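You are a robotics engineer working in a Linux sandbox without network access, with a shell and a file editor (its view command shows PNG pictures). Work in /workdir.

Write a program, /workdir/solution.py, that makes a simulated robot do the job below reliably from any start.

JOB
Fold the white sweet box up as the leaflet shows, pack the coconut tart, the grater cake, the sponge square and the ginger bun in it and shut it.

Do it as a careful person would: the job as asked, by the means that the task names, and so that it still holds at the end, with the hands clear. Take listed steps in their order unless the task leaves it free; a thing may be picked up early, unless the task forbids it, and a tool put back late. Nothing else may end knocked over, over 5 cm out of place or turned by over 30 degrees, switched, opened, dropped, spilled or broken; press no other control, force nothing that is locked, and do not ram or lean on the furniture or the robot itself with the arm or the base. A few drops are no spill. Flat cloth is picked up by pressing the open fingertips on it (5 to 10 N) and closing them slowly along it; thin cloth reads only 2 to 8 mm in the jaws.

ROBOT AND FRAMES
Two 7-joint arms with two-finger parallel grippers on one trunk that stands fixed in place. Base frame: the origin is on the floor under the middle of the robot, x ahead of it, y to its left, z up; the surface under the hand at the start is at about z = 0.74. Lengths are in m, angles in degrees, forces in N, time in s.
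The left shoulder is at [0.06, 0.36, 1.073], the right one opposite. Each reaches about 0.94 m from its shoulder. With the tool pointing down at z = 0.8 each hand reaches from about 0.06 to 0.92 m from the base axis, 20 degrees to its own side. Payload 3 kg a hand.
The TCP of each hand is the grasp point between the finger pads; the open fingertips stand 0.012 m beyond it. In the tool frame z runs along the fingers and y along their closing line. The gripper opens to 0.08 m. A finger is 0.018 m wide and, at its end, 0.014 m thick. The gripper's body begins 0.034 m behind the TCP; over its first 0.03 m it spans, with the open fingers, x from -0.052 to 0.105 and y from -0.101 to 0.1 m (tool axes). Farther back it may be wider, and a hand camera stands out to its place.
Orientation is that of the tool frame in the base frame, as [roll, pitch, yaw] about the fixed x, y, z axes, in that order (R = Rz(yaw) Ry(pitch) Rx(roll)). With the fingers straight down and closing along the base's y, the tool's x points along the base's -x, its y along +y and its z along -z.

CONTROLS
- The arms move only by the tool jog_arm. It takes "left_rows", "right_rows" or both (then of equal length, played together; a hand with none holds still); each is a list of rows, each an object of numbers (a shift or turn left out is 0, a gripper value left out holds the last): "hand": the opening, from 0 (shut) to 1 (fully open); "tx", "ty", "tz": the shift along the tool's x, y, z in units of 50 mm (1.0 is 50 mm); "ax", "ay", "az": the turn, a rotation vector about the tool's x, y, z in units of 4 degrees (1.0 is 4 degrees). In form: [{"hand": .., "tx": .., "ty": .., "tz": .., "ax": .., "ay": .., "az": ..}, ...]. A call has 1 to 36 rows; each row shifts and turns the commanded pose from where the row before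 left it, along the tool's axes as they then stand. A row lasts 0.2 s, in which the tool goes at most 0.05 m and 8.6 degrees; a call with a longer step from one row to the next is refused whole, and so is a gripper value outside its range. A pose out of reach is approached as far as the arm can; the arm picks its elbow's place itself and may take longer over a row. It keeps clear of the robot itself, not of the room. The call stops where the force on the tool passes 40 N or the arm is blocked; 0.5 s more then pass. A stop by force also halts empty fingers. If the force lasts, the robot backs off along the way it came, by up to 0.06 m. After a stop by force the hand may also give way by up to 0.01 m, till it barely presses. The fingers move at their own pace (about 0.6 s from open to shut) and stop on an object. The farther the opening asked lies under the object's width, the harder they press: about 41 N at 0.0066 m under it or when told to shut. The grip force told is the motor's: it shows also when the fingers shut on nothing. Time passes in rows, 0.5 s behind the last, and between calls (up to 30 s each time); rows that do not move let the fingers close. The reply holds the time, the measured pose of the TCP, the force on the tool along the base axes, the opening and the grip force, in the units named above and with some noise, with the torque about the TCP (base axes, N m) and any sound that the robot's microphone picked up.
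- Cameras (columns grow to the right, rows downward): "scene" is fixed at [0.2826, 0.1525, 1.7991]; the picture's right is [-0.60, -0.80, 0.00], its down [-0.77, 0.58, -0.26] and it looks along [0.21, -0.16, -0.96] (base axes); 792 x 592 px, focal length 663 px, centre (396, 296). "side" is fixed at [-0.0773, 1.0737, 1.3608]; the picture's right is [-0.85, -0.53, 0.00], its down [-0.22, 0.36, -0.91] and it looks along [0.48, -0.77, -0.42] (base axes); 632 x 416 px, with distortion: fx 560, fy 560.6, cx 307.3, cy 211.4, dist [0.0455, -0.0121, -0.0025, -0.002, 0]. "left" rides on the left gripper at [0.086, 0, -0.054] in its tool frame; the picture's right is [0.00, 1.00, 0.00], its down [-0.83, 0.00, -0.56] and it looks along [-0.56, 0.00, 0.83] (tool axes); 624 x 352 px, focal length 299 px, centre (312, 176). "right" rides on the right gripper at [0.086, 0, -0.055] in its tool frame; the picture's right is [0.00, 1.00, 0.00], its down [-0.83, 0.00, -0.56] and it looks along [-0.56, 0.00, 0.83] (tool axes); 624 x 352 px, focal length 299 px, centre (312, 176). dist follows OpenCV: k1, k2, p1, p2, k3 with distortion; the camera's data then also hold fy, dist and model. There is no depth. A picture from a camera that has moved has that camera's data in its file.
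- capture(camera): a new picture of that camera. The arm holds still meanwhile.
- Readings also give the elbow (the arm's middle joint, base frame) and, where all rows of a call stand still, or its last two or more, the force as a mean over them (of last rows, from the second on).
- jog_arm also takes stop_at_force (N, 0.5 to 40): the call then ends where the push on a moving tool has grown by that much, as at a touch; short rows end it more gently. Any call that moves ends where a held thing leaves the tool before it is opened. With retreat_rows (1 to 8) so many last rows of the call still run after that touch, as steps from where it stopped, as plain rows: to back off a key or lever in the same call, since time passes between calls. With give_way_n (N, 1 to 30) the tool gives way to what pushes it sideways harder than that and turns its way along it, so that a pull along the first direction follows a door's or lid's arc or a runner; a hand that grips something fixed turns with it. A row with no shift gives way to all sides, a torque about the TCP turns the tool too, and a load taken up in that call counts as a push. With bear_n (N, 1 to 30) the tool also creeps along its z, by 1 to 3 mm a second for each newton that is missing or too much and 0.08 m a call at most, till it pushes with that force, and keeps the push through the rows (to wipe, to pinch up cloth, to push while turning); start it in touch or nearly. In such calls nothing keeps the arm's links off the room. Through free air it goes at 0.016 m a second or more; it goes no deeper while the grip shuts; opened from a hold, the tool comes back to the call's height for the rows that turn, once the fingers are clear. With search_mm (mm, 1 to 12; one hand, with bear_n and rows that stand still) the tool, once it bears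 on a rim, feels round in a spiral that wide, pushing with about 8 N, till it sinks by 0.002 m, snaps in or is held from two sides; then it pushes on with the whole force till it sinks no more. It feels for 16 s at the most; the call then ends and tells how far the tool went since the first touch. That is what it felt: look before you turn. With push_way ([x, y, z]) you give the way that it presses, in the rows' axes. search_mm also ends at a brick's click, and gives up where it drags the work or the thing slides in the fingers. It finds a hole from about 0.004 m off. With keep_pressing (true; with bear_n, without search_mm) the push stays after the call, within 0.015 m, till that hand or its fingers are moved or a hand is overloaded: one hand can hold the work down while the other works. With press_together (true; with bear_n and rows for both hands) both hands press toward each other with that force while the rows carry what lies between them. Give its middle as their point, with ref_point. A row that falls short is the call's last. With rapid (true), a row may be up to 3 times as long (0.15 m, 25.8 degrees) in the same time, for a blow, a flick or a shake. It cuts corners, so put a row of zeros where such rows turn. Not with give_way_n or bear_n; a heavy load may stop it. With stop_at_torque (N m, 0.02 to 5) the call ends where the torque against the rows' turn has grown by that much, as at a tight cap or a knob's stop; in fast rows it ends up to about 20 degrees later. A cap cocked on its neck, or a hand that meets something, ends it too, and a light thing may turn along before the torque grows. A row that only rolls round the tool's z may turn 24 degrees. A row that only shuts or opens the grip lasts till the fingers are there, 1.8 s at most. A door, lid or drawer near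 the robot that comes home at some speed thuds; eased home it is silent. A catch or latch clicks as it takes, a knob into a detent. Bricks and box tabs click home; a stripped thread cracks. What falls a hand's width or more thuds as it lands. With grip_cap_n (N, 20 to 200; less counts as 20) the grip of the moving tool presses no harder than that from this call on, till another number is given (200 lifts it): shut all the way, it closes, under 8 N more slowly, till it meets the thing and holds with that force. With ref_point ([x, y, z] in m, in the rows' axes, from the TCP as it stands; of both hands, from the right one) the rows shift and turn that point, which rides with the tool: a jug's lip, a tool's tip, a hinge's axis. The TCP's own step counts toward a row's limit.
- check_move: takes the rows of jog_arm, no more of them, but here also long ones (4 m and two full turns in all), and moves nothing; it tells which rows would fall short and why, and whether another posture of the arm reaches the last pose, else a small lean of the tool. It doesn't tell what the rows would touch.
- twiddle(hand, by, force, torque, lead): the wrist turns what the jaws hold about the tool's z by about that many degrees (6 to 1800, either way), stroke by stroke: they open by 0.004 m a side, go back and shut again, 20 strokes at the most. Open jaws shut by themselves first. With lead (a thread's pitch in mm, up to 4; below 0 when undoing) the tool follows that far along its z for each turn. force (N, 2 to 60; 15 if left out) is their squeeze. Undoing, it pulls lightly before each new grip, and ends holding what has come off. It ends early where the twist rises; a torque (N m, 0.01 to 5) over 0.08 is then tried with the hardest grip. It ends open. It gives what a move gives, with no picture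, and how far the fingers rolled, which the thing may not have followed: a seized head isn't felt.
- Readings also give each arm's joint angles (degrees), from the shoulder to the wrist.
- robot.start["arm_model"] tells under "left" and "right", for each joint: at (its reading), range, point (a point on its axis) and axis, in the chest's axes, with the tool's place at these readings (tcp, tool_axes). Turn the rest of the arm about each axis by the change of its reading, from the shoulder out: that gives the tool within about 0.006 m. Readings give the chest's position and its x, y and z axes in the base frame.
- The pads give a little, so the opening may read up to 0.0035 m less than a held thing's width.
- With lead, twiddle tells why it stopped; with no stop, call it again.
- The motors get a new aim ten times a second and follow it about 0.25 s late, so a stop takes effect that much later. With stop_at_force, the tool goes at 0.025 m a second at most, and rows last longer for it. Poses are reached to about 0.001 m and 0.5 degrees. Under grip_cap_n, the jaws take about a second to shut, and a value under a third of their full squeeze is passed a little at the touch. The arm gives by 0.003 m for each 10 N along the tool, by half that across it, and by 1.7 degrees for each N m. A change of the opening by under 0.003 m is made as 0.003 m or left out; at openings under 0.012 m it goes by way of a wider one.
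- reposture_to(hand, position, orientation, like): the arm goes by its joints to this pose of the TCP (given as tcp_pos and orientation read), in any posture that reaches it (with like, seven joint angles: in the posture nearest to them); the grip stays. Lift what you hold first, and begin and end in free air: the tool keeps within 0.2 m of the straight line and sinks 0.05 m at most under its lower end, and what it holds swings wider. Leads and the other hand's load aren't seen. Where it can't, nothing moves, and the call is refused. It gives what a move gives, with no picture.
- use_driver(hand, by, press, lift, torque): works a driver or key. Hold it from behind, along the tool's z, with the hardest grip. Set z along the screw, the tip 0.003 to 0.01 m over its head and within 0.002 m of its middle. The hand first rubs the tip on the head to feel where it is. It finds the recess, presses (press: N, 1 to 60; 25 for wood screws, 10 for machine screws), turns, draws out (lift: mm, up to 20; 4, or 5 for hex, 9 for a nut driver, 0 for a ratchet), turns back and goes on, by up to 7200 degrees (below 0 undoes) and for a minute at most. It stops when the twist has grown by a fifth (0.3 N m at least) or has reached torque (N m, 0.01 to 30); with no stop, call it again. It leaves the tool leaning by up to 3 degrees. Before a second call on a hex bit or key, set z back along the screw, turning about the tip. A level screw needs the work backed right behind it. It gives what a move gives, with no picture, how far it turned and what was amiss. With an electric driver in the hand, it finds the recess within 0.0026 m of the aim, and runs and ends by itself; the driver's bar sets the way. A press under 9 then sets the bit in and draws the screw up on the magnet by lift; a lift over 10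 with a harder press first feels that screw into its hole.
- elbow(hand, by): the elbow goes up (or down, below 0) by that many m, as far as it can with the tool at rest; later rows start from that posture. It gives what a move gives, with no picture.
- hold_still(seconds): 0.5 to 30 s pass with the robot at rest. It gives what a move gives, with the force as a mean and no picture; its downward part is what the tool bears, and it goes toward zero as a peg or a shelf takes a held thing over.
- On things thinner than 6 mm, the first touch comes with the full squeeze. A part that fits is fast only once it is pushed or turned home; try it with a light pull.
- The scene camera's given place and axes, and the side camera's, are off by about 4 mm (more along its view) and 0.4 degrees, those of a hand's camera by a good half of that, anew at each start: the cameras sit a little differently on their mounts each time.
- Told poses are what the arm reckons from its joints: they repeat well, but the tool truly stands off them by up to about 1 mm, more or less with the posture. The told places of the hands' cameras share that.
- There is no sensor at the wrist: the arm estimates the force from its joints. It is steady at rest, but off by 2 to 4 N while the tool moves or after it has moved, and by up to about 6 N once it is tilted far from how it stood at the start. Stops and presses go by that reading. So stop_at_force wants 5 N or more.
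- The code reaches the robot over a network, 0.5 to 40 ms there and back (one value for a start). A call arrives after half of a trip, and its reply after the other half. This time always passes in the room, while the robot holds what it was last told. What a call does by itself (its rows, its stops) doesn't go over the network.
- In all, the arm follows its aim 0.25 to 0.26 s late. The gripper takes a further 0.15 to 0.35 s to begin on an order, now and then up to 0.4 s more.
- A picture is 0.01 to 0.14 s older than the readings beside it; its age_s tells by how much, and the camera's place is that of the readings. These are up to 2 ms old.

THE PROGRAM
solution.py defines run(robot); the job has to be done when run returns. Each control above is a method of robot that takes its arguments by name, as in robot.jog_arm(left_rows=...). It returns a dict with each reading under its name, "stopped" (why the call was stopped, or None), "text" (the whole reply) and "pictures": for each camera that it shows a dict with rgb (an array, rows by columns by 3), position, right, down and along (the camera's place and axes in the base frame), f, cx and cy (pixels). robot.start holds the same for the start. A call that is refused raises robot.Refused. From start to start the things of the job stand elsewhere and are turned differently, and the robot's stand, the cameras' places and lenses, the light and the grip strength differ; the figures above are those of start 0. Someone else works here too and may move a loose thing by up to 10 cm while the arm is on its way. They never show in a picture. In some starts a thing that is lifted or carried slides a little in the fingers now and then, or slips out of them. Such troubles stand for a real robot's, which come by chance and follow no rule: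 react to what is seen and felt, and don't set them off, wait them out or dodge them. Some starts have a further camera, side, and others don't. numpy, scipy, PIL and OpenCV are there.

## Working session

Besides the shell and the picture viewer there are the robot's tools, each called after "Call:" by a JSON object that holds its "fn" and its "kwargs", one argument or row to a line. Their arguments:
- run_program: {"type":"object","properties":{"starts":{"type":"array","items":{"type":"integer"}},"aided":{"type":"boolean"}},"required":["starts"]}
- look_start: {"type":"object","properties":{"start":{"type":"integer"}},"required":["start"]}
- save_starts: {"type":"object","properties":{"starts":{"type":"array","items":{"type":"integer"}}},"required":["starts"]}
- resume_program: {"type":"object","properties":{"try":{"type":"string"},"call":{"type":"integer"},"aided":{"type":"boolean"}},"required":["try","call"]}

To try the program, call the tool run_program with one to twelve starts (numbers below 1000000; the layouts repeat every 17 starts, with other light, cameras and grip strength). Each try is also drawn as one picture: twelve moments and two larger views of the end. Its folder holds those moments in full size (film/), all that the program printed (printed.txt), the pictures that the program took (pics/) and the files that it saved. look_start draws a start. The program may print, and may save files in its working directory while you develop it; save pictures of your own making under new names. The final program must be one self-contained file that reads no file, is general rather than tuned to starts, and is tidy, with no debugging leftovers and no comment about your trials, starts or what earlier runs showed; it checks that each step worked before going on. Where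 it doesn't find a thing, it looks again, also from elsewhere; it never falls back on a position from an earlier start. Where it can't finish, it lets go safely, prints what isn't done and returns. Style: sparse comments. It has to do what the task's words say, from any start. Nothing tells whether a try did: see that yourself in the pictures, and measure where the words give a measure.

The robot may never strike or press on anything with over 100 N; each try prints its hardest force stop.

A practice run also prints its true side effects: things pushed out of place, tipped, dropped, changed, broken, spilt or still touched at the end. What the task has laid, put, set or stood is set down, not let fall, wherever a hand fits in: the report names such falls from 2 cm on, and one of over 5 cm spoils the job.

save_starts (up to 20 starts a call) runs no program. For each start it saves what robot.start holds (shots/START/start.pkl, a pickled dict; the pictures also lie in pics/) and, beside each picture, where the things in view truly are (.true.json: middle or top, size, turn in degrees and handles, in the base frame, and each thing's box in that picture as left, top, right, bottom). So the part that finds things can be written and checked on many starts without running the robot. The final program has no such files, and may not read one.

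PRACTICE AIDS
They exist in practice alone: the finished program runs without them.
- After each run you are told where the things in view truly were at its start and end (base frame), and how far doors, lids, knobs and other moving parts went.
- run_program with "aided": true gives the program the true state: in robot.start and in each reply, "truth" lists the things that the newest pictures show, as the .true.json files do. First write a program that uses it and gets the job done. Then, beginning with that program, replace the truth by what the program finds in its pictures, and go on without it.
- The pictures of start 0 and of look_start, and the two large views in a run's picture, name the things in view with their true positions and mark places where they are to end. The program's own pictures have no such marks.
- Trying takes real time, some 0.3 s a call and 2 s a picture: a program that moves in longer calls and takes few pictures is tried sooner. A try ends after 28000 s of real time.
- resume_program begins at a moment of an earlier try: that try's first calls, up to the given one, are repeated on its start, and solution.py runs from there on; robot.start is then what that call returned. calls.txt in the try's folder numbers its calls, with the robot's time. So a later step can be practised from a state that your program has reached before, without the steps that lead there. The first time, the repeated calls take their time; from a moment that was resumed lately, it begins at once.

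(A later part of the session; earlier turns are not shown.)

```bash
cd /workdir; wc -l src/*.py solution.py; cat mk.sh; cat src/d_steps.py | sed -n 1,400p
```

```text
   475 src/a_core.py
    84 src/b_box.py
   500 src/c_sight.py
    38 src/cal.py
    46 src/cal2.py
    51 src/chain.py
     6 src/cr.py
  1247 src/d_steps.py
    85 src/dbg.py
     4 src/e_run.py
     6 src/ed.py
     8 src/ends.py
    21 src/es.py
    26 src/et.py
    11 src/inj.py
    49 src/off.py
    15 src/plan_pic.py
    37 src/sim.py
    10 src/sv.py
    17 src/t_all.py
    34 src/t_drop.py
     9 src/t_survey.py
    19 src/t_x.py
    26 src/t_x_grip.py
    20 src/vf.py
    14 src/vl.py
    16 src/vs.py
  2409 solution.py
  5283 total
#!/bin/sh
cd /workdir/src
if [ "$1" = final ]; then cat a_core.py b_box.py c_sight.py d_steps.py e_run.py | grep -v '#D$' | grep -v '^ *self\.st(' ; else cat a_core.py b_box.py c_sight.py d_steps.py dbg.py $1.py; fi > ../solution.py


# ---------------------------------------------------------------- poses on the box
# A "ways" function gives the variants of one hand's job: for each key, the poses that it has to pass.

def gaze(point, yaw, distance, lean=0.0):
    """The pose from which the hand's camera looks at a point, facing yaw."""
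    return at(point, LENS + distance * V(-0.56, 0, 0.83), tool(yaw, lean))


def foot(u, v, z, R, width=0):
    """The pose with the lowest corner of the fingertips at height z and their middle over (u, v)."""
    drop = 9 * abs(R[2, 0]) + (width / 2 + 14) * abs(R[2, 1])
    return at((u, v, z + drop), (0, 0, 12), R)


LOW_CARRY, HIGH_CARRY = 62, 88


def raised(pose, z=LOW_CARRY):
    return V(*pose[0][:2], z), pose[1]


def from_above(*poses, height=70):
    return [moved(poses[0], dz=height), *poses]


def hold_ways(places, yaws, leans, width=70, z=3):
    """Ways to press the card down with the fingertips."""
    return {(u, v, yaw, lean, roll): from_above(foot(u, v, z, tool(yaw, lean, roll), width))
            for u, v in places for yaw in yaws for lean, roll in leans}


class Crease:
    """A crease on the table at (u, v), whose panel lies toward yaw when flat; roll turns the hand round."""

    def __init__(self, u, v, yaw, length, roll=0):
        self.point, self.axes, self.length, self.roll = V(u, v, 1.5), Rz(yaw), length, roll

    def pose(self, out, up, lean, across=0.0, depth=12.0):
        """The jaws close across the crease; (out, up) is where the point (across, depth) of the tool goes."""
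        lean = Ry(lean)
        p = V(out, 0, up) - lean @ V(across, 0, -depth)
        return self.point + self.axes @ p, self.axes @ lean @ tool(-90, 0, self.roll)

    def pad(self, a, squeeze):
        """The outer pad of the open jaws pressing on the panel's edge."""
        return self.pose(self.length * cosd(a) + 1.5 * sind(a) - squeeze, self.length * sind(a) - 3.5, 3, 37)

    def bite(self, a, lean, depth):
        """The panel's edge between the jaws, which need not lie along it."""
        slant = abs(90 - lean - a)
        r = self.length - (depth + 3 * sind(slant)) / cosd(slant) / 2
        return self.pose(r * cosd(a), r * sind(a), lean, 0, 12 - depth / 2)

    def pinch(self, a, depth=11):
        return moved(self.bite(a, 90 - a, depth), dz=2)

    def lay(self, a, lean, push, width, r):
        """The outer fingertip on the back of a panel that is bent far over."""
        return self.pose(r * cosd(a) + 1.5 * sind(a), r * sind(a) - 1.5 * cosd(a) - push, lean, width / 2)


ROLLS = (0, 180)


def side(s, roll, v=0):
    return Crease(81.5 * s, v, 90 - 90 * s, 48.5, roll)


def front_end(roll):
    return Crease(0, -135.5, -90, 52.5, roll)


def front_wall(roll, v, z, across=0.0, lean=0.0):
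    return Crease(0, 0, -90, 0, roll).pose(-v, z - 1.5, lean, across)


def flap(roll):
    return Crease(0, 298, 90, 40, roll)


def wing(s, roll):
    return Crease(77 * s, 235, 90 - 90 * s, 41, roll)


def stroke_ways():
    return {r: from_above(c.pad(0, -6), c.pad(0, 7), c.pad(50, 2)) for r in ROLLS for c in [side(1, r, 25)]}


def flip_ways(s):
    return {(r, top): from_above(c.bite(22, 22, 11), c.pinch(70), c.pinch(top))
            for top in (122, 110) for r in ROLLS for c in [side(s, r)]}


def tilted(crease, a):
    """The far side is held upright and lifted, so that the base turns up about the near side's crease."""
    return moved(crease.pinch(90), 163 * (cosd(a) - 1), 0, 163 * sind(a))


def tilt_ways():
    return {r: from_above(c.pinch(70), c.pinch(90), tilted(c, 46)) for r in ROLLS for c in [side(1, r, 22)]}


def overfold_pose(s, yaw, a):
    """The shut fingers push a side far over."""
    u = 81.5 + (14 if yaw % 180 else 9) + 39 * cosd(a) + 1.5 * sind(a)
    return V(s * u, 10, 13.5 + 39 * sind(a) - 1.5 * cosd(a)), tool(yaw)


def overfold_ways(s, start=75):
    return {yaw: from_above(moved(way[0], 32 * s, 0, -6), *way)
            for yaw in (90, -90, 0, 180) for way in [[overfold_pose(s, yaw, a) for a in (start, 110, 166)]]}


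EAR_TOP = {1: 158, -1: 108}


def ear_pose(s, e, roll, a, upright=86, lift=0):
    """The jaws, from above, on the ear at side s and end e."""
    name = f'{SIDES[s]} {ENDS[e]} ear'
    grasp = astride(s * (109 + e + lift), e * (129.5 + 4 * e), 90 - 90 * s, roll)
    return riding(name, {SIDES[s] + ' side': upright, name: a}, grasp)


def ear_ways(s, e, a=-5, side_angle=86):
    """The hand leans with a side that has sagged, or else stands it up."""
    return {(r, up): [ear_pose(s, e, r, a, up, 60)] + [ear_pose(s, e, r, b, up) for b in (a, 75, EAR_TOP[e])]
            for up in (min(side_angle, 86), 86) for r in (90, -90)}


def end_pose(roll, front, top, inner, depth):
    """The jaws on the end of the front wall's strip."""
    angles = {'front': front, 'top': top, 'inner': inner}
    return moved(riding('inner', angles, astride(0, depth - 188, -90, roll + 90)), dz=1)


# the angles of the front, top and inner creases that the held strip is led through, and the depth of the grip
FLIPPED, TOP_SET, WALL_SET, EASED = V(0, 68, 0, 11), V(0, 145, -38, 11), V(76, 34, 0, 25), V(44, 46, 0, 25)


def front_ways():
    return {r: from_above(c.pad(0, -5), c.pad(0, 7), c.bite(25, 22, 11),
                          *[end_pose(r, *angles) for angles in (FLIPPED, TOP_SET, WALL_SET)])
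            for r in ROLLS for c in [front_end(r)]}


# the front wall's angle and the bend of the strip beyond it, as the strip is pushed over
ROLL_OVER = [(30, 60), (46, 72), (60, 84), (72, 94)]
# the place (v, z) of the outer fingertip, the opening and the lean, as the strip is hooked down
HOOK_DOWN = [(-102, 45, 46, 14), (-94, 42, 38, 17), (-89, 39, 31, 18), (-89, 33, 30, 12), (-89, 27, 30, 5)]


def roll_pose(roll, front, bend):
    """The back of the inner finger on the strip's end."""
    top = min(bend - 14, 90)
    _, v, z = spot_on('inner', {'front': front, 'top': top, 'inner': bend - top}, 0, -180, 0)
    return front_wall(roll, v - 14 * (front + bend < 180), z, -26)


def hook_pose(roll, v, z, width, lean):
    """The outer finger holds the wall up while the inner one takes the strip down."""
    return front_wall(roll, v, z, width / 2, lean)


def roll_ways(front=35, bend=51):
    return {r: from_above(moved(roll_pose(r, front, bend), dv=-16), roll_pose(r, *ROLL_OVER[-1]),
                          hook_pose(r, *HOOK_DOWN[2]), front_wall(r, -83.5, 5), height=45) for r in ROLLS}


def gather_ways():
    """Ways for the outer finger to stand the wall up again when its strip has sprung back."""
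    return {r: from_above(hook_pose(r, -130, 33, 76, 10), hook_pose(r, -90, 40, 76, 12),
                          front_wall(r, -83.5, 5), height=45) for r in ROLLS}


def tipped(pose, a, lift=0.0):
    """The pose when the tray is tipped about its front edge."""
    return moved(about(pose, (0, -88, 0), Rx(a)), dz=lift)


def tray_ways(tip=30):
    """Ways to hold the tray by its front wall."""
    return {(r, lean): from_above(g, tipped(g, tip, tip), g) for lean in (0, 20) for r in ROLLS
            for g in [about(front_wall(r, -83.5, 27.5), (0, -83.5, 40), Ry(-lean))]}


UPRIGHT = V(86, 4, -14)


def flap_pose(roll, back, lid, bend, tip=0, out=0):
    """The jaws on the flap."""
    grasp = astride(0, 323 + out, 90, roll + 90)
    return tipped(riding('flap', {'back': back, 'lid': lid, 'flap': bend}, grasp), tip, tip)


def flap_ways(back=-3, lid=0, bend=0, tip=30):
    return {r: [flap_pose(r, back, lid, bend, tip, 50), flap_pose(r, back, lid, bend, tip), flap_pose(r, *UPRIGHT),
                c.pinch(70, 15), c.pinch(122, 15), c.pose(-30, 5, 0)] for r in ROLLS for c in [flap(r)]}


def wing_ways(s):
    return {(r, out): [c.pose(out, up, 0), c.pinch(70, 15), c.pinch(122, 15)]
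            for out, up in ((35, 130), (0, 110)) for r in ROLLS for c in [wing(s, r)]}


def behind(total, tip=0):
    """The shut fingers on the outside of the lid, which stands at the angle `total` to the base."""
    R = tool(90, np.interp(total + tip, (35, 55, 90, 130, 180), (55, 45, 30, 22, 8)))
    lid = np.interp(total, (0, 40, 90, 140, 180), (0, 8, 20, 50, 90))
    r = np.interp(total, (0, 90, 140, 180), (130, 148, 140, 135))
    p, P = tipped(riding('lid', {'back': total - lid, 'lid': lid}, (V(0, 135.5 + r, 0), np.eye(3))), tip, tip)
    return at(p - 9 * abs(P[:, 2] @ R[:, 0]) * P[:, 2], (0, 0, 12), R)


def raise_ways(start, tip, top):
    first = behind(start, tip)
    return {0: [moved(first, dv=75, dz=30), first, behind(start + 25, tip), behind(70), behind(top)]}


def rim_ways():
    return {0: from_above(at((0, -88, 51), (0, 0, 12), tool(-90, 35, 180)))}


def cheek(s, back, lid, u, lean):
    """A corner of the shut fingertips on a wing, at the distance u from the middle."""
    R = tool(90 - 102 * s, lean, 180)
    corner = np.sign(R.T @ V(-s, -0.01, 0)) * V(9, 14, 0) + V(0, 0, 12)
    return at(spot_on('lid', {'back': back, 'lid': lid}, s * u, 263.5, 23.5), corner, R)


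LID_PATH = [(62, 28), (75, 36), (82, 46), (86, 58), (88, 72), (89, 77)]


def cheek_ways(s, back=43, lid=17):
    return {lean: from_above(cheek(s, back, lid, 115, lean), cheek(s, back, lid, 77, lean), cheek(s, 80, 40, 77, lean),
                             cheek(s, 88, 72, 77, lean), height=40) for lean in (22, 15)}


def lid_press(lid, yaw):
    return at(spot_on('lid', {'back': 90, 'lid': lid}, 0, 270.5, 0), (0, 0, 12), tool(yaw))


def press_ways(lid=67):
    return {yaw: from_above(lid_press(lid, yaw), lid_press(90, yaw), height=55) for yaw in (0, 180, 90, -90)}


def place_ways():
    return {yaw: [(V(u, 36, z), tool(yaw + 90 * (u < 0))) for u in (34, -34) for z in (110, 23)] for yaw in [45]}


# stage: (the hand that holds, its ways, the ways of each job of the other hand)
PAIRS = {'stroke': ('right', hold_ways([(-45, -45)], (225, 250, 200), [(25, 180), (35, 180)]), stroke_ways()),
         'tilt': ('right', hold_ways([(-104, -45)], (225, 200), [(25, 180)], 0), tilt_ways()),
         'back': ('right', hold_ways([(0, -174)], [-90], [(10, 0), (5, 180)]),
                  *[ways for s in SIDES for ways in (overfold_ways(s), ear_ways(s, 1))]),
         'front': ('left', hold_ways([(0, 126)], [90], [(18, 180), (25, 0)]),
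                   ear_ways(1, -1), ear_ways(-1, -1), front_ways(), roll_ways()),
         'lid': ('right', tray_ways(), flap_ways(), wing_ways(1), wing_ways(-1), raise_ways(-22, 30, 100)),
         'bend': ('right', rim_ways(), raise_ways(20, 0, 135)),
         'shut': ('right', cheek_ways(-1), cheek_ways(1))}
SINGLES = {'far flip': (flip_ways(1), HANDS), 'near flip': (flip_ways(-1), HANDS), 'pack': (place_ways(), ['right'])}


# ---------------------------------------------------------------- handling the card

class Hands(Eyes):
    """Moves that several steps share."""

    def peek(self, hands, point, yaws, distance=330, leans=(0, 20, -12)):
        """Bring a hand's camera to bear on a point of the work frame, with the fingers out of its way."""
        ways = {(yaw, lean): [gaze(point, yaw, distance, lean)] for yaw in yaws for lean in leans}
        hand = self.start(self.choose(ways, hands))
        if self.width(hand) < 60:
            self.grip(hand, 76)
        return hand

    def peeks(self, point, sides, *stance):
        """Pictures of a point from those of some sides, each a choice of yaws, that a hand can reach."""
        views = []
        for yaws in sides:
            with suppress(Trouble):
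                views += self.views(self.peek(HANDS, point, yaws, *stance))
        return views

    def arrive(self, plan):
        """Go to the plan's first pose and look again from there; a held box may also be checked by the other cameras."""
        hand = self.start(plan, busy=self.holder is not None)
        try:
            shift = self.look(hand, self.holder or 'scene')
        except Trouble:
            if not self.holder:
                raise
            shift = self.look(self.holder, 'scene')
        if shift > 20:
            raise Trouble('the box has been moved')
        return hand

    def begin(self, ways):
        """Choose a way for a job of the free hand, or of either, and go there; gives the hand and the way's key."""
        plan = self.choose(ways, [OTHER[self.holder]], True) if self.holder else self.choose(ways)
        return self.arrive(plan), plan.key

    def pair(self, stage):
        return self.choose_pair(*PAIRS[stage], together=stage == 'shut')

    def hold_down(self, stage, width=70, depth=8):
        plan = self.pair(stage)[0]
        hand = self.arrive(plan)
        self.grip(hand, width)
        self.go(hand, moved(plan.poses[-1], dz=6))
        self.holder = hand
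        self.go(hand, moved(plan.poses[-1], dz=-depth), step=3)
        self.st('hold', hand)  #D
        if self.lag(hand)[2] < depth / 3:
            raise Trouble('the fingers do not bear on the card')

    def seize(self, hand, pose, thickness=2, opening=32, back=35):
        """Come in along the fingers and shut them on the card."""
        self.go(hand, (pose[0] - back * pose[1][:, 2], pose[1]), width=opening)
        self.wait(0.5)
        self.go(hand, pose, step=15)
        self.grip(hand, 0)
        self.st('seize', hand)  #D
        self.feel(hand, thickness)

    def feel(self, hand, thickness=2, slant=2.5):
        if not thickness - 1.2 < self.width(hand) < thickness + slant:
            raise Trouble('the card is not in the jaws')

    def let_go(self, hand, height=70):
        """Free the hand from the card and lift it."""
        if 1 < self.width(hand) < 20:
            self.grip(hand, self.width(hand) + 20)
        elif self.pose(hand)[0][2] > 280:
            return
        p, R = self.pose(hand)
        p = p - 22 * R[:, 2]
        for rise, step in ((0, 6), (height - 20, 40)):
            with suppress(OutOfReach):
                self.go(hand, (p + V(0, 0, rise), R), step=step)
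        self.holder = None if hand == self.holder else self.holder

    def withdraw(self):
        """Let go of everything and put both arms aside."""
        for hand in sorted(HANDS, key=lambda hand: hand == self.holder):
            self.let_go(hand)
        self.holder = None
        self.park_both()

    def all_round(self):
        """Let go, and take pictures of the box from above and from either end."""
        self.withdraw()
        views = self.views('scene')
        for hand, yaws in zip(HANDS, ((-40, -70), (50, 20))):
            with suppress(Trouble):
                views += self.views(self.peek([hand], (0, 40, 20), yaws, 400))
        return views

    def check(self, name, low, high, *cameras, loose=(), views=None):
        """Look at a crease that has been worked; it has to rest between two angles."""
        self.look(*cameras, loose=(name, *loose), views=views)
        if not low < self.angles[name] < high:
            raise Trouble(f'the {name} rests at {self.angles[name]:.0f} degrees')

    def drag(self, hand, crease, top, push):
        """Press a pad on a flat panel's edge till the arm gives by `push`, and take it up; gives the pad's offset."""
        squeeze = push + 1.3
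        self.go(hand, crease.pad(0, -3), step=3)
        for a in (0, *span(0, min(top, 24), 4), *span(min(top, 24), top, 8)):
            self.go(hand, crease.pad(a, squeeze), step=2.5)
            'drag' in PEEK and self.st('drag %d %.1f' % (a, squeeze), *HANDS)  #D
            squeeze += np.clip(np.interp(a, (16, 28), (push, 2.2)) - self.lag(hand) @ crease.axes[:, 0], -1.5, 1)
        return squeeze

    def stroke(self, hand, crease, top, push=3.2):
        """Raise a flat panel by its edge; True if that stayed on the pad.

        Eased down from a first small lift, the edge stays just off the table, so that the pad gets under its corner."""
        self.grip(hand, 74)
        self.go(hand, moved(crease.pad(0, -5), dz=6))
        self.go(hand, crease.pad(0, -4), step=3)
        self.st('table', hand)  #D
        crease.point[2] += np.clip(self.lag(hand)[2] - 2, -1.5, 2)
        squeeze = self.drag(hand, crease, 8, push)
        self.go(hand, crease.pad(4, squeeze), step=2)
        self.go(hand, crease.pad(4, -3), step=2)
        self.st('prelude', hand)  #D
        squeeze = self.drag(hand, crease, top, push)
        self.wait(1.5)
        self.st('stroke', hand)  #D
        held = self.last[hand + '_grip_force'] > 1.2
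        self.go(hand, crease.pad(top, min(squeeze, 1)), crease.pad(top * 0.7, -1), crease.pad(top * 0.4, -7), step=6)
        self.shift(hand, dz=50)
        return held

    def flip(self, hand, crease, a):
        """Shut the jaws on a slightly raised panel and lift, so that it turns up between them."""
        lean = min(22, a) if a < 45 else max(90 - a, -20)
        depth = min(11, (crease.length * sind(a) - 1.5 - 14 * sind(lean)) / cosd(lean))
```

```bash
cd /workdir; grep -n "def \|^class " src/d_steps.py | sed -n '/class Job/,$p'; sed -n '/def pack/,/def tuck/p' src/d_steps.py | head -330
```

```text
547:class Job(Hands):
548:    def __init__(self, robot):
553:    def once(self, step, *args):
560:    def overlook(self, hand, x, y, distance):
564:    def survey(self):
595:    def lift_far_side(self):
608:    def fold_side(self, s):
618:    def lift_near_side(self):
642:    def fold_back_corners(self):
651:    def overfold_side(self, s):
676:    def fold_ear(self, s, e):
682:        def turn(a, b):
695:    def fold_front(self):
717:    def bend_strip(self, hand, roll):
734:    def raise_front(self):
749:    def lead(self, hand, roll, start, bent, end):
757:    def ease(self, hand, pose, width=None):
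768:    def roll_front(self, front, bend):
780:    def gather_front(self):
791:    def lock_front(self, hand, roll):
823:    def fold_lid_parts(self):
841:    def tip(self, a, b):
844:    def fold_flap(self):
878:    def fold_wing(self, s):
898:    def raise_lid(self, top):
924:    def bend_lid(self):
938:    def grasps(self, name):
948:    def pack_way(self, name, grasp, lean, place):
960:    def pack_ways(self, name):
968:    def bare_spots(self, point):
975:    def hand_gap(self, *poses):
983:    def righting_ways(self, name, middle, facing, tilt):
1001:    def set_right(self, name, middle, facing, tilt):
1019:    def seek(self, name):
1037:    def locate(self, name):
1056:    def forget(self, name):
1060:    def stays(self, hand, name, was, limit):
1066:    def pack(self, name):
1086:    def transfer(self, hand, name, grasp, lifted, gate, hop, over, place, wary):
1129:    def squeeze(self, hand):
1136:    def take(self, hand, name):
1147:    def keep(self, hand, name):
1153:    def fold_lid_in(self):
1167:        def both(stages, **pace):
1191:    def shut_lid(self):
1205:    def steps(self):
1216:    def recover(self):
1223:    def attempt(self, label, step, *args):
1239:    def work(self):
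    def pack_way(self, name, grasp, lean, place):
        """The poses that take a sweet to its place, low but for a hop over the wall; `grasp` is squared to its sides."""
        point, turn = self.sweets[name]
        u, v, z = self.local((point, np.eye(3)))[0]
        if SWEETS[name][1] is not BROWN:
            grasp += (turn - self.spot[2] - grasp + 45) % 90 - 45
        here, there = foot(u, v, z + 3 - lean / 20, tool(grasp, lean)), (V(*SWEETS[name][3], 18), tool(place))
        outside = [p for p in np.linspace(there[0], here[0], 40) if np.abs(p[:2]).max() > 138]
        gate = (outside[0], there[1]) if outside else here
        hop = LOW_CARRY if self.in_box(point) else HIGH_CARRY
        return [raised(here, 110), here, raised(here), raised(gate), raised(gate, hop), raised(there, hop), there]

    def pack_ways(self, name):
        """Ways to pack a sweet; the camera keeps off the lid."""
        inside, (u, v) = self.in_box(self.sweets[name][0]), SWEETS[name][3]
        places = [yaw for yaw in ((45, 225) if u * v > 0 else (135, -45)) if v < 0 or sind(yaw) > 0]
        grasps = [yaw for yaw in self.grasps(name) if not inside or sind(yaw) > -0.1]
        return {(grasp, lean, place): self.pack_way(name, grasp, lean, place)
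                for lean in ((0,) if inside else (0, 20)) for grasp in grasps for place in places}

    def bare_spots(self, point):
        """Places on the table with nothing near them, the nearest to a point first."""
        P = grid(np.arange(-300, 301, 25), np.arange(-350, 51, 25), [0])
        W, (x, low, high) = self.origin + P @ self.axes.T, self.top
        P = P[(block_gap(W, self.blocks()) > 52) & (W[:, 0] > x + 50) & (W[:, 1] > low + 50) & (W[:, 1] < high - 50)]
        return P[np.argsort(np.linalg.norm(P - point, axis=1))]

    def hand_gap(self, *poses):
        """How far the open hand keeps, at some poses, from the table, the box's panels and other things."""
        panels = [(*self.world(riding(name, self.angles, ((P.min(0) + P.max(0)) / 2, np.eye(3)))), np.ptp(P, axis=0) / 2)
                  for name, P in SLABS.items()]
        P = np.array([p + HAND[:, :3] @ R.T for p, R in map(self.world, poses)])
        gaps = np.minimum(block_gap(P, panels + self.blocks(but=('tray', 'lid'))), P[..., 2] - self.table)
        return (gaps - HAND[:, 3]).min()

    def righting_ways(self, name, middle, facing, tilt):
        """Ways to take a fallen sweet by its sides, turn it back as far as the hand can lean, and put it down."""
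        ways, spots = [], self.bare_spots(middle)[:60:4]
        turns = [88] if tilt > 130 else np.unique(np.minimum(tilt, (50, 70)))
        for yaw in facing + np.arange(0, 360, 360 if 15 < tilt < 165 else 90):
            for roll, lean in grid(ROLLS, (40, 27, 0, -20)):
                grasp = at(middle, (0, 0, 8), tool(yaw, lean, roll))
                entry, lifted = at(grasp[0], (0, 0, 60), grasp[1]), raised(grasp, 100)
                gap = self.hand_gap(*between(entry, grasp, 6), lifted)
                for turn, swing in grid(turns, (0, 90, -90, 180)) if gap > -3 else ():
                    R, z = tool(yaw + swing, lean - turn, roll), stature(name, tilt - turn) + 2 + 5 * (turn > 70)
                    for end in (at(spot + (0, 0, z), (0, 0, 8), R) for spot in spots):
                        if self.hand_gap(end, *between(lifted, raised(end, 100), 6)) > 2:
                            merit = min(gap, 3) - max(tilt - turn, 25) / 10 - abs(swing) / 200
                            ways.append((merit, [raised(entry, 130), entry, grasp, lifted, raised(end, 100), end]))
                            break
        return dict(enumerate(way for _, way in sorted(ways, key=lambda rated: -rated[0])[:40]))

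    def set_right(self, name, middle, facing, tilt):
        ways = self.righting_ways(name, self.local((middle, np.eye(3)))[0], facing - self.spot[2], tilt)
        plan = self.choose(ways, near=('board', *SWEETS))
        hand, (_, entry, grasp, lifted, over, end) = self.start(plan), plan.poses
        self.grip(hand, 64)
        self.go(hand, entry, grasp, step=10)
        try:
            self.take(hand, name)
            self.go(hand, lifted, over, moved(end, dz=12), step=18)
            self.go(hand, end, step=3)
            self.st('righted', hand)  #D
            log(self.n, 'held', self.seat_truth(hand, name))  #D
        finally:
            self.grip(hand, 70)
            p, R = self.pose(hand)
            self.go(hand, at(p, (0, 0, 45), R), step=10)
            self.shift(hand, dz=70)

    def seek(self, name):
        """Roughly where a sweet is, seen from ever more places; the board and the others may have been moved too."""
        self.park_both()
        views = self.views(*CAMERAS)
        self.look(views=views)
        self.find_board(views)
        for other in set(self.sweets) - self.packed:
            self.find_sweet(views, other)
        for hand, y in (('right', -200), ('left', 200), ('right', 100)):
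            if self.find_sweet(views[-3:], name):
                break
            self.overlook(hand, 600, y, 450)
            views += self.views(hand)
        point = self.sweets[name][0] if name in self.sweets else self.glimpse(views, name)
        if point is None:
            raise Trouble(f'the {name} was not found')
        return point

    def locate(self, name):
        """Find a sweet that has gone astray, look at it from three sides and lay it flat if it is not."""
        for _ in range(5):
            self.forget(name)
            point = self.seek(name)
            self.forget(name)
            views = self.peeks(self.local((point, np.eye(3)))[0] + (0, 0, 15), ((-60, -90), (0, 20), (70, 100)), 230)
            middle, facing, tilt = self.find_lie(views + self.views('scene'), name, point)
            log(self.n, 'lie', self.lie_error(name, middle, tilt))  #D
            if tilt < 18 and middle[2] - self.ground(*middle[:2]) < 17 and self.find_sweet(views, name, middle):
                return
            try:
                self.set_right(name, middle, facing, tilt)
            except Trouble:
                if abs(cosd(tilt)) > 0.85 and self.find_sweet(views, name, middle):
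                    return
                raise
        raise Trouble(f'the {name} does not lie flat')

    def forget(self, name):
        self.sweets.pop(name, None)
        self.things.pop(name, None)

    def stays(self, hand, name, was, limit):
        """Look whether a sweet is still where it was."""
        self.forget(name)
        found = self.find_sweet(self.views(hand), name, was)
        return found and np.linalg.norm((self.sweets[name][0] - was)[:2]) < limit

    def pack(self, name):
        """Look at a sweet from above and again from close by, then take it; two like looks from above also do."""
        before = np.inf
        for turn in range(9):
            if name not in self.sweets:
                self.locate(name)
            plan = self.choose(self.pack_ways(name), near=('board', *SWEETS))
            hand = self.start(plan)
            self.grip(hand, 68)
            if self.stays(hand, name, self.sweets[name][0], 12):
                log(self.n, 'sweet', self.sweet_error(name))  #D
                point, (above, *way) = self.sweets[name][0], self.pack_way(name, *plan.key)
                self.go(hand, above, moved(way[0], dz=26), step=18)
                if not self.stays(hand, name, point, 6) and np.linalg.norm(point - before) > 4:
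                    self.go(hand, above)
                elif self.transfer(hand, name, *way, wary=turn < 4):
                    return self.packed.add(name)
                before = point
        raise Trouble(f'the {name} does not stay put')

    def transfer(self, hand, name, grasp, lifted, gate, hop, over, place, wary):
        """Take a sweet to its place; True if it is there.

        If wary, one that slides in the jaws is set down to be taken anew; on other trouble it is put back."""
        self.go(hand, grasp, step=12)
        self.forget(name)
        home, self.laden, sunk = self.world(grasp), hand, 0
        try:
            self.take(hand, name)
            seat = self.seat(hand, name)
            self.go(hand, lifted, step=15)
            self.go(hand, gate, step=30)
            self.keep(hand, name)
            if self.look(*CAMERAS) > 20:
                raise Trouble('the box has been moved')
            sunk, spots = np.clip(self.seat(hand, name) - seat, 0, 12), self.bare_spots(gate[0])
            log(self.n, 'seat', name, seat, sunk, self.seat_truth(hand, name))  #D
            if wary and sunk > 5 and len(spots) and not self.in_box(home[0]):
                place = spots[0] + (0, 0, 15), gate[1]
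                hop, over = gate, raised(place)
            self.go(hand, gate, hop, over, raised(over), step=22)
            self.keep(hand, name)
            sunk = np.clip(self.seat(hand, name) - seat - 2, 0, 12)
            log(self.n, 'seat', name, sunk, self.seat_truth(hand, name))  #D
            self.go(hand, moved(place, dz=sunk + 8), step=18)
            self.go(hand, moved(place, dz=sunk + 0.5), step=3)
            self.st('placed', hand)  #D
        except Trouble:
            if self.squeeze(hand) > 0.3:
                home = moved(self.local(home), dz=sunk)
                self.go(hand, raised(self.pose(hand), HIGH_CARRY), raised(home, HIGH_CARRY), home, step=15)
            raise
        finally:
            self.laden = None
            self.grip(hand, self.width(hand) + 14)
            self.go(hand, raised(self.pose(hand), 110), step=20)
        self.look(*CAMERAS)
        point = self.world(place)[0]
        if not self.stays(hand, name, point, 12):
            self.forget(name)
        name in self.sweets and log(self.n, 'sweet', self.sweet_error(name))  #D
        return name in self.sweets and self.in_box(point)

    def squeeze(self, hand):
        """The grip's force, as a mean of some readings; of more where they leave it open whether the jaws are empty."""
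        forces = []
        while len(forces) < (9 if forces and 0.15 < np.mean(forces) < 0.6 else 3):
            forces.append(self.call('hold_still', seconds=0.5)[hand + '_grip_force'])
        return np.mean(forces)

    def take(self, hand, name):
        """Close the jaws bit by bit till they hold the sweet too lightly to dent it."""
        for width in SWEETS[name][2]:
            self.grip(hand, width)
            self.wait(0.7)
            force = self.squeeze(hand)
            log(self.n, 'take', width, self.width(hand), force)  #D
            if force > 0.5 and width < 50:
                break
        self.keep(hand, name)

    def keep(self, hand, name):
        force = self.squeeze(hand)
        log(self.n, 'keep', self.width(hand), force)  #D
        if force < 0.3:
            raise Trouble(f'the {name} is not between the jaws')

    def fold_lid_in(self):
        """Both hands press the wings in and take the lid down till the wings are inside the walls."""
        self.worked = ['back', 'lid', *WINGS]
        self.make_room(SHUT_SPOT, 'shut')
        self.park_both()
        self.peek(HANDS, (0, 130, 70), (20, -20, 50), 380)
        self.look(*CAMERAS, loose=['back', 'lid'])
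        back, lid = self.angles['back'], self.angles['lid']
        plans = self.choose_pair('right', cheek_ways(-1, back, lid), cheek_ways(1, back, lid), together=True)
        self.start(plans[0])
        self.start(plans[1], True)
        if self.look(*CAMERAS) > 20:
            raise Trouble('the box has been moved')

        def both(stages, **pace):
            ways = {plan.hand: [cheek(s, *stage, plan.key) for stage in stages] for s, plan in zip((-1, 1), plans)}
            self.move(ways, **pace)

        back, lid = self.angles['back'], self.angles['lid']
        both([(back, lid, 115)], widths=dict.fromkeys(HANDS, 0), step=15)
        both([(back, lid, 96)], step=10)
        both([(back, lid, 77.5)], step=3)
        self.st('squeezed', *HANDS)  #D
        for stage in LID_PATH:
            if sum(stage) > back + lid + 8:
                both([(*stage, 77.5)], step=8)
                self.st('path', *HANDS)  #D
        self.wait(6)
        self.st('set', *HANDS)  #D
        both([(*LID_PATH[-1], 100)], step=5)
        self.move({hand: [moved(self.pose(hand), dz=70)] for hand in HANDS})
        for name, a in (('back', 90), ('lid', 72), ('far wing', 88), ('near wing', 88)):
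            self.expect(name, a, 5)
        self.look(*CAMERAS, loose=WINGS)
        if min(self.angles[name] for name in WINGS) < 76:
            raise Trouble('a wing is outside its wall')
        self.check('lid', 52, 180, loose=['back'], views=self.all_round())

    def shut_lid(self):
        self.worked, lid = ['lid'], min(self.angles['lid'], 85)
        hand, yaw = self.begin(press_ways(lid))
        self.grip(hand, 0)
        self.go(hand, moved(lid_press(lid, yaw), dz=12), step=20)
        self.go(hand, *[lid_press(a, yaw) for a in span(lid - 4, 91.5, 4)], step=3)
        self.wait(4)
        self.st('pressed', hand)  #D
        self.shift(hand, dz=80)
        self.expect('lid', 90)
        self.expect('flap', 92)
        views = self.peeks((0, -30, 40), ((-70, -50, -90), (20, 40, 0, -20, 160)), 240, (-25, -15))
        self.check('lid', 84, 180, views=views + self.views('scene'))

    def steps(self):
        return {'finding the blank': [self.survey],
                **{f'folding the {name} side': [self.fold_side, s] for s, name in SIDES.items()},
                'folding the back ears': [self.fold_back_corners],
                'rolling the front wall over': [self.fold_front],
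                'folding the back wall, the flap and the wings': [self.fold_lid_parts],
                'bending the lid': [self.bend_lid],
                **{f'packing the {name}': [self.pack, name] for name in SWEETS},
                'tucking the wings in': [self.fold_lid_in],
                'shutting the lid': [self.shut_lid]}

    def recover(self):
        """Let go, and find out how things stand now."""
        if self.done:
            self.look(views=self.all_round(), loose=self.worked)
        else:
            self.withdraw()

    def attempt(self, label, step, *args):
        """Try a step till it is done, or till it has failed some times at the same point."""
        failures = []
        while failures.count(len(self.done)) < TRIES:
            try:
                if failures:
                    self.recover()
                self.once(step, *args)
                return True
            except Trouble as trouble:
                print(f'While {label}: {trouble}')
                log(self.n, 'TROUBLE', trouble)  #D
                self.st('halt', *HANDS)  #D
                failures.append(len(self.done))
        return False

    def work(self):
        steps = self.steps()
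        for label, step in list(steps.items()):
            if not self.attempt(label, *step):
                break
            del steps[label]
        with suppress(Trouble):
            self.withdraw()
        print('Not done: ' + '; '.join(steps) if steps else 'Done.')
```

```bash
cd /workdir; sed -n 195,275p runs/176_start20010/log.txt | cut -c1-260; grep -n "SWEETS" -A8 src/c_sight.py | head -40
```

```text
569 plan r (np.float64(-19.881237532562835), 0, 45) room 54
  find coconut tart [568.  -17.5 -60. ] 1.0 1.0 0.12
572 sweet ('coconut tart', array([   8.6, -185.8,   12. ]), array([ 0. , -0.5]), -18, 0.762, 0)
  find coconut tart [567.  -16.5 -47.5] 1.0 1.0 0.14
580 take 55 55.4 0.06666666666666667
585 take 48.6 48.7 0.8666666666666667
588 keep 48.7 0.6666666666666666
590 jog_arm TEXT [] STOP stopped in row 1 (right hand): the held thing left the tool; the commanded pose is now the measured one
595 keep 48.7 0.9666666666666668
598 look slr d0 sh0.98 [497. 154.  20.] err[ 0.9 -0.9 -0.1]  0.5s
599 seat coconut tart 16 1 (array([-0.6,  0.3,  4.5]), 0)
603 keep 48.7 0.7333333333333334
604 seat coconut tart 0 (array([-0.3,  0.1,  4.5]), 0)
606 placed r[34. 36. 19.] e[-0.4  0.3  0. ] w48.7/1 RB=88 RS=89 RW?=60 RF=90 BW=44 LID?=20 FW=89 WT=90 FL?=100 LW?=60 LB=88 LS=89 IW=89 LF=90 box[-0.5  1.1  1. ] 0 t0
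611 look slr d1 sh0.97 [497. 155.  20.] err[ 0.4 -0.2  0.1]  0.5s
  find coconut tart [515.9 198.3 -41.2] 1.0 1.0 0.12
612 sweet ('coconut tart', array([32.4, 34.5,  3. ]), array([-0.1, -0.7]), 8, 0.753, 0)
612 == pack grater cake t=914
612 plan r (np.float64(2.38722561921945), 0, 135) room 54
  find grater cake [592.5 -94.5  22.5] 1.0 0.94 0.02
615 sweet ('grater cake', array([   3.6, -266.8,   12. ]), array([-0.5,  0.5]), 0, 0.762, 0)
  find grater cake [591.5 -96.   22. ] 1.0 0.93 0.06
623 take 50 49.7 0.03333333333333333
628 take 43.8 43.7 0.03333333333333333
633 take 40 40.099999999999994 1.5333333333333332
636 keep 40.099999999999994 1.3333333333333333
642 keep 40.599999999999994 3.733333333333333
645 look slr d1 sh0.97 [497. 154.  20.] err[ 0.4 -0.9 -0. ]  0.4s
646 seat grater cake 18 7 (array([ 0.6, -0.4, 10.5]), 0)
650 keep 40.800000000000004 2.966666666666667
651 seat grater cake 7 (array([-0.5, -0.1, 12. ]), 0)
653 placed r[ -99. -150.   23.] e[0.7 0.1 0.3] w40.3/2 RB?=88 RS?=89 RW=60 RF=90 BW?=44 LID=20 FW=89 WT=90 FL=100 LW?=60 LB?=88 LS=89 IW=89 LF=90 box[-0.1  1.   1. ] -0 t0
658 look slr d0 sh0.98 [497. 154.  20.] err[ 0.2 -1.3 -0.1]  0.6s
  find grater cake [456.3 -20.9 -25. ] 1.0 0.99 0.06
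659 sweet ('grater cake', array([ -97.9, -150.2,    0. ]), array([1.3, 0.1]), 0, 0.75, 0)
659 plan r (np.float64(-44.91714397838395), 0, 135) room 51
  find grater cake [454.8 -19.9 -25. ] 1.0 0.98 0.05
662 sweet ('grater cake', array([ -99. , -148.8,    0. ]), array([-0.2,  1.1]), 0, 0.75, 0)
  find grater cake [453.3 -19.9 -25. ] 0.96 0.96 0.07
670 take 50 50.4 0.06666666666666667
675 take 43.8 43.2 0.06666666666666667
686 take 40 40.300000000000004 0.5
695 keep 40.300000000000004 0.4444444444444444
701 keep 41.0 3.0
704 look slr d1 sh0.98 [498. 154.  20.] err[ 0.7 -1.4  0.1]  0.6s
705 seat grater cake 20 1 (array([-0.4, -0.4,  6.7]), 0)
706 jog_arm TEXT [] STOP stopped in row 12 (right hand): the held thing left the tool; the commanded pose is now the measured one
710 keep 40.099999999999994 0.06666666666666667
715 TROUBLE the grater cake is not between the jaws
715 halt l[ 69. 366. 178.] e[ 0.7 -0.1 -0.1] w0.0/22 r[-34.  36. 110.] e[ 0.1 -0.1 -0.2] w54.0/0 RB=88 RS=89 RW?=60 RF?=90 BW=43 LID=20 FW?=89 WT=90 FL?=100 LW=60 LB=88 LS=89 IW=89 LF=90 box[-0.2  1.5  1. ] -0 t0
723 plan l (-40, 0) room 45
726 plan r (50, 0) room 60
728 repost right [-14.9   0.2  21.8 121.   -0.5  56.3 -27.7] [  3.   -0.1   3.7 121.3  -0.2  56.3 -28.2]
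731 look slr d1 sh0.99 [497. 154.  20.] err[ 0.3 -0.7  0.2]  0.1s
731 == pack grater cake t=1049
732 repost right [ 19.1   0.  -12.3 121.1  -0.2  56.5 -28.4] [  3.5  -0.    3.1 121.3  -0.3  56.3 -28.4]
736 look slr d0 sh0.98 [497. 155.  20.] err[ 0.3 -0.4  0.2]  0.1s
  find ginger bun [ 645.  -251.   -48.5] 1.79 0.92 0.03
  find sponge square [ 621.  -173.    13.8] 1.0 0.91 0.0
  find grater cake [466. 120. -20.] 0.92 0.49 0.0
736 plan l (-60, 0) room 60
739 plan l (0, 0) room 60
741 plan r (70, 0) room 60
  lie grater cake [458.6 114.5   3.   26.1  47.2] 408 [394, 408, 0]
747 lie ('grater cake', array([-50.2, -24.2,  25.9]), 47, array([ 2.6,  0.5, -6.1]), 46)
747 plan r 0 room 47
755 take 50 51.6 4.733333333333333
760 take 43.8 45.8 6.366666666666667
763 keep 45.8 6.633333333333334
765 righted r[-152.  -25.   19.] e[ 0.5  0.3 -0.2] w45.8/6 RB=88 RS?=89 RW?=60 RF=90 BW=43 LID?=20 FW=89 WT=90 FL?=100 LW=60 LB=88 LS=89 IW=89 LF=90 box[-0.9 -1.3  1. ] -0 t0
765 held (array([5. , 0.1, 3.8]), 3)
773 look slr d1 sh0.98 [497. 154.  20.] err[-0.1  0.7  0.1]  0.1s
  find ginger bun [ 645. -251.  -36.] 1.71 0.92 0.02
  find sponge square [ 622.  -172.     7.5] 1.0 0.91 0.02
  find grater cake [362.  78. -20.] 1.0 0.91 0.03
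773 plan l (-60, 0) room 42
776 plan l (0, 0) room 60
778 plan r (70, 0) room 60
781 repost right [ -4.4   1.9  13.2 131.3  -1.   44.5 -35.6] [ 13.9   1.8  -5.  131.5  -0.2  44.2 -36.1]
  lie grater cake [360.9  77.4   0.  342.2   2.9] 987 [987, 0, 0]
784 lie ('grater cake', array([-153.9,  -25. ,   11.1]), 3, array([0.9, 0.4, 1.1]), 0)
36:SWEETS = {'coconut tart': (prism(disc(20.5), 19, 19), BROWN, (55, 48.6, 45.5), (34, 36)),
37-          'grater cake': (prism(oblong(43, 43), 17, 20), ['pink'], (50, 43.8, 40), (-34, 36)),
38-          'sponge square': (prism(oblong(45.5, 45.5), 0, 19), ['yellow'], (51, 44.9, 41.8), (34, -32)),
39-          'ginger bun': (np.vstack([prism(disc(25.5), 0, 12), prism(disc(21), 20, 20)]), BROWN,
40-                         (55, 48.6, 45.5), (-34, -32))}
41-PASTRY = ('yellow', 'wood')
42-
43-
44-def patches(square, *profile):
--
407:        shape, colours = SWEETS[name][:2]
408-        inside, outside = prism(disc(13)[::3] + disc(6)[::6], 26, 26)[::2], prism(disc(40)[::2], 26, 26)[::2]
409-        votes = ballot(views, *colours)
410-
411-        def masks(spot, size=1.0):
412-            solid = V(*spot[:2], self.ground(*spot[:2])) + shape * (size, size, 1) @ Rz(spot[2]).T
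413-            return [view.cover([solid]) for view in views]
414-
415-        def tally(spot, size):
--
443:        shape, vote = SWEETS[name][0] * (1, 1, -1), view.votes(*SWEETS[name][1])
444-        vote[int(view.project(p)[0][1]):] = 0
445-        return max(range(3, 34), key=lambda z: vote[view.cover([p + (shape + (0, 0, z)) @ R.T])].sum())
446-
447-    def likeness(self, views, name, least):
448-        """A function that rates rows of x, y, lift, facing and tilt of a sweet by the area that looks as it should."""
449:        others = [block_corners(block) for other, block in self.things.items() if other in SWEETS and other != name]
450-        board = [block_corners(block, 4) for other, block in self.things.items() if other == 'board']
451-        terms = []
452-        for view in views:
453-            box = (view.votes('card') > 0) & view.cover(self.solids(self.angles))
454-            wood, taken = (view.votes('wood') > 0) & view.cover(board), view.cover(others)
455-            for colours, points, normals in patches(*PROFILES[name]):
456-                vote = np.where(box, -0.3 * ('card' not in colours), view.votes(*colours))
457-                vote = np.where(wood, -0.3, np.where(taken | ~view.over, np.minimum(vote, 0) / 3, vote))
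```

```bash
cd /workdir; sed -n 748,768p runs/176_start20010/calls.txt | cut -c1-200; ls runs/176_start20010 | grep -v look | head -40; ls runs/176_start20010/film; cat res.sh; grep -n "def grip" -A22 src/a_core.py
```

```text
748 1084.5 s reposture_to
749 1085.6 s jog_arm
750 1088.5 s jog_arm
751 1089.7 s jog_arm
752 1090.9 s hold_still
753 1091.9 s hold_still
754 1092.9 s hold_still
755 1093.9 s hold_still
756 1094.8 s jog_arm
757 1096.0 s hold_still
758 1097.0 s hold_still
759 1098.0 s hold_still
760 1099.0 s hold_still
761 1100.0 s hold_still
762 1101.1 s hold_still
763 1102.1 s hold_still
764 1105.6 s jog_arm
765 1107.1 s jog_arm
766 1108.2 s jog_arm
767 1109.8 s jog_arm
768 1110.7 s jog_arm
calls.txt
film
film.png
log.txt
pics
printed.txt
solution.py
state0.pkl
state159.pkl
state179.pkl
state197.pkl
state217.pkl
state232.pkl
state254.pkl
state281.pkl
state297.pkl
state39.pkl
state429.pkl
state449.pkl
state472.pkl
state491.pkl
state534.pkl
state569.pkl
state612.pkl
state731.pkl
state830.pkl
state904.pkl
state99.pkl
v101.pkl
v102.pkl
v11.pkl
v111.pkl
v112.pkl
v115.pkl
v116.pkl
v121.pkl
v122.pkl
v139.pkl
v14.pkl
v140.pkl
00_0s.png
01_101s.png
02_190s.png
03_362s.png
04_515s.png
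05_673s.png
06_821s.png
07_959s.png
08_1036s.png
09_1137s.png
10_1228s.png
11_1372s.png
#!/bin/sh
# res.sh rundir n [tries]: build a test program that goes on from state<n>.pkl
cd /workdir; ./mk.sh t_all
python - "$@" <<'PY'
import sys,base64
d,n=sys.argv[1:3]; t=sys.argv[3] if len(sys.argv)>3 else 1
open('/workdir/solution.py','a').write(f"\nTRIES={t}\nRESUME=({n},{base64.b64encode(open(f'{d}/state{n}.pkl','rb').read())!r})\n")
PY
327:    def grip(self, hand, width):
328-        with suppress(OutOfReach):
329-            self.go(hand, self.pose(hand), width=width)
330-
331-    def plans(self, hand, variants, near=()):
332-        """All workable postures for each variant, a list of poses under some key; earlier ones are preferred."""
333-        found, blocks = [], self.blocks(but=('tray', 'lid', *near))
334-        for rank, (key, poses) in enumerate(variants.items()):
335-            way = [self.world(p) for p in poses]
336-            x, y, _ = way[0][0] * MIRROR[hand] - SHOULDER
337-            seeds = [(np.degrees(np.arctan2(y, x)) - 0.7 * swivel, 35, swivel, 100, 0, 50, roll)
338-                     for swivel in (-75, -50, -25, 0, 25, 50, 75) for roll in (-160, -45, 70)]
339-            q, miss = follow(hand, np.vstack([seeds, self.joints(hand)]), way[0], 22)
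340-            q = q[miss < 1]
341-            for posture in self.barred[hand]:
342-                q = q[np.abs(q - posture).max(1) > 15]
343-            q = q[np.unique(np.round(q / 8), axis=0, return_index=True)[1]]
344-            if not len(q):
345-                continue
346-            path, worst = [q], np.zeros(len(q))
347-            for a, b in zip(way, way[1:]):
348-                for pose in between(a, b, pieces(a, b, 70, 20)):
349-                    q, miss = follow(hand, q, pose, 4)
```

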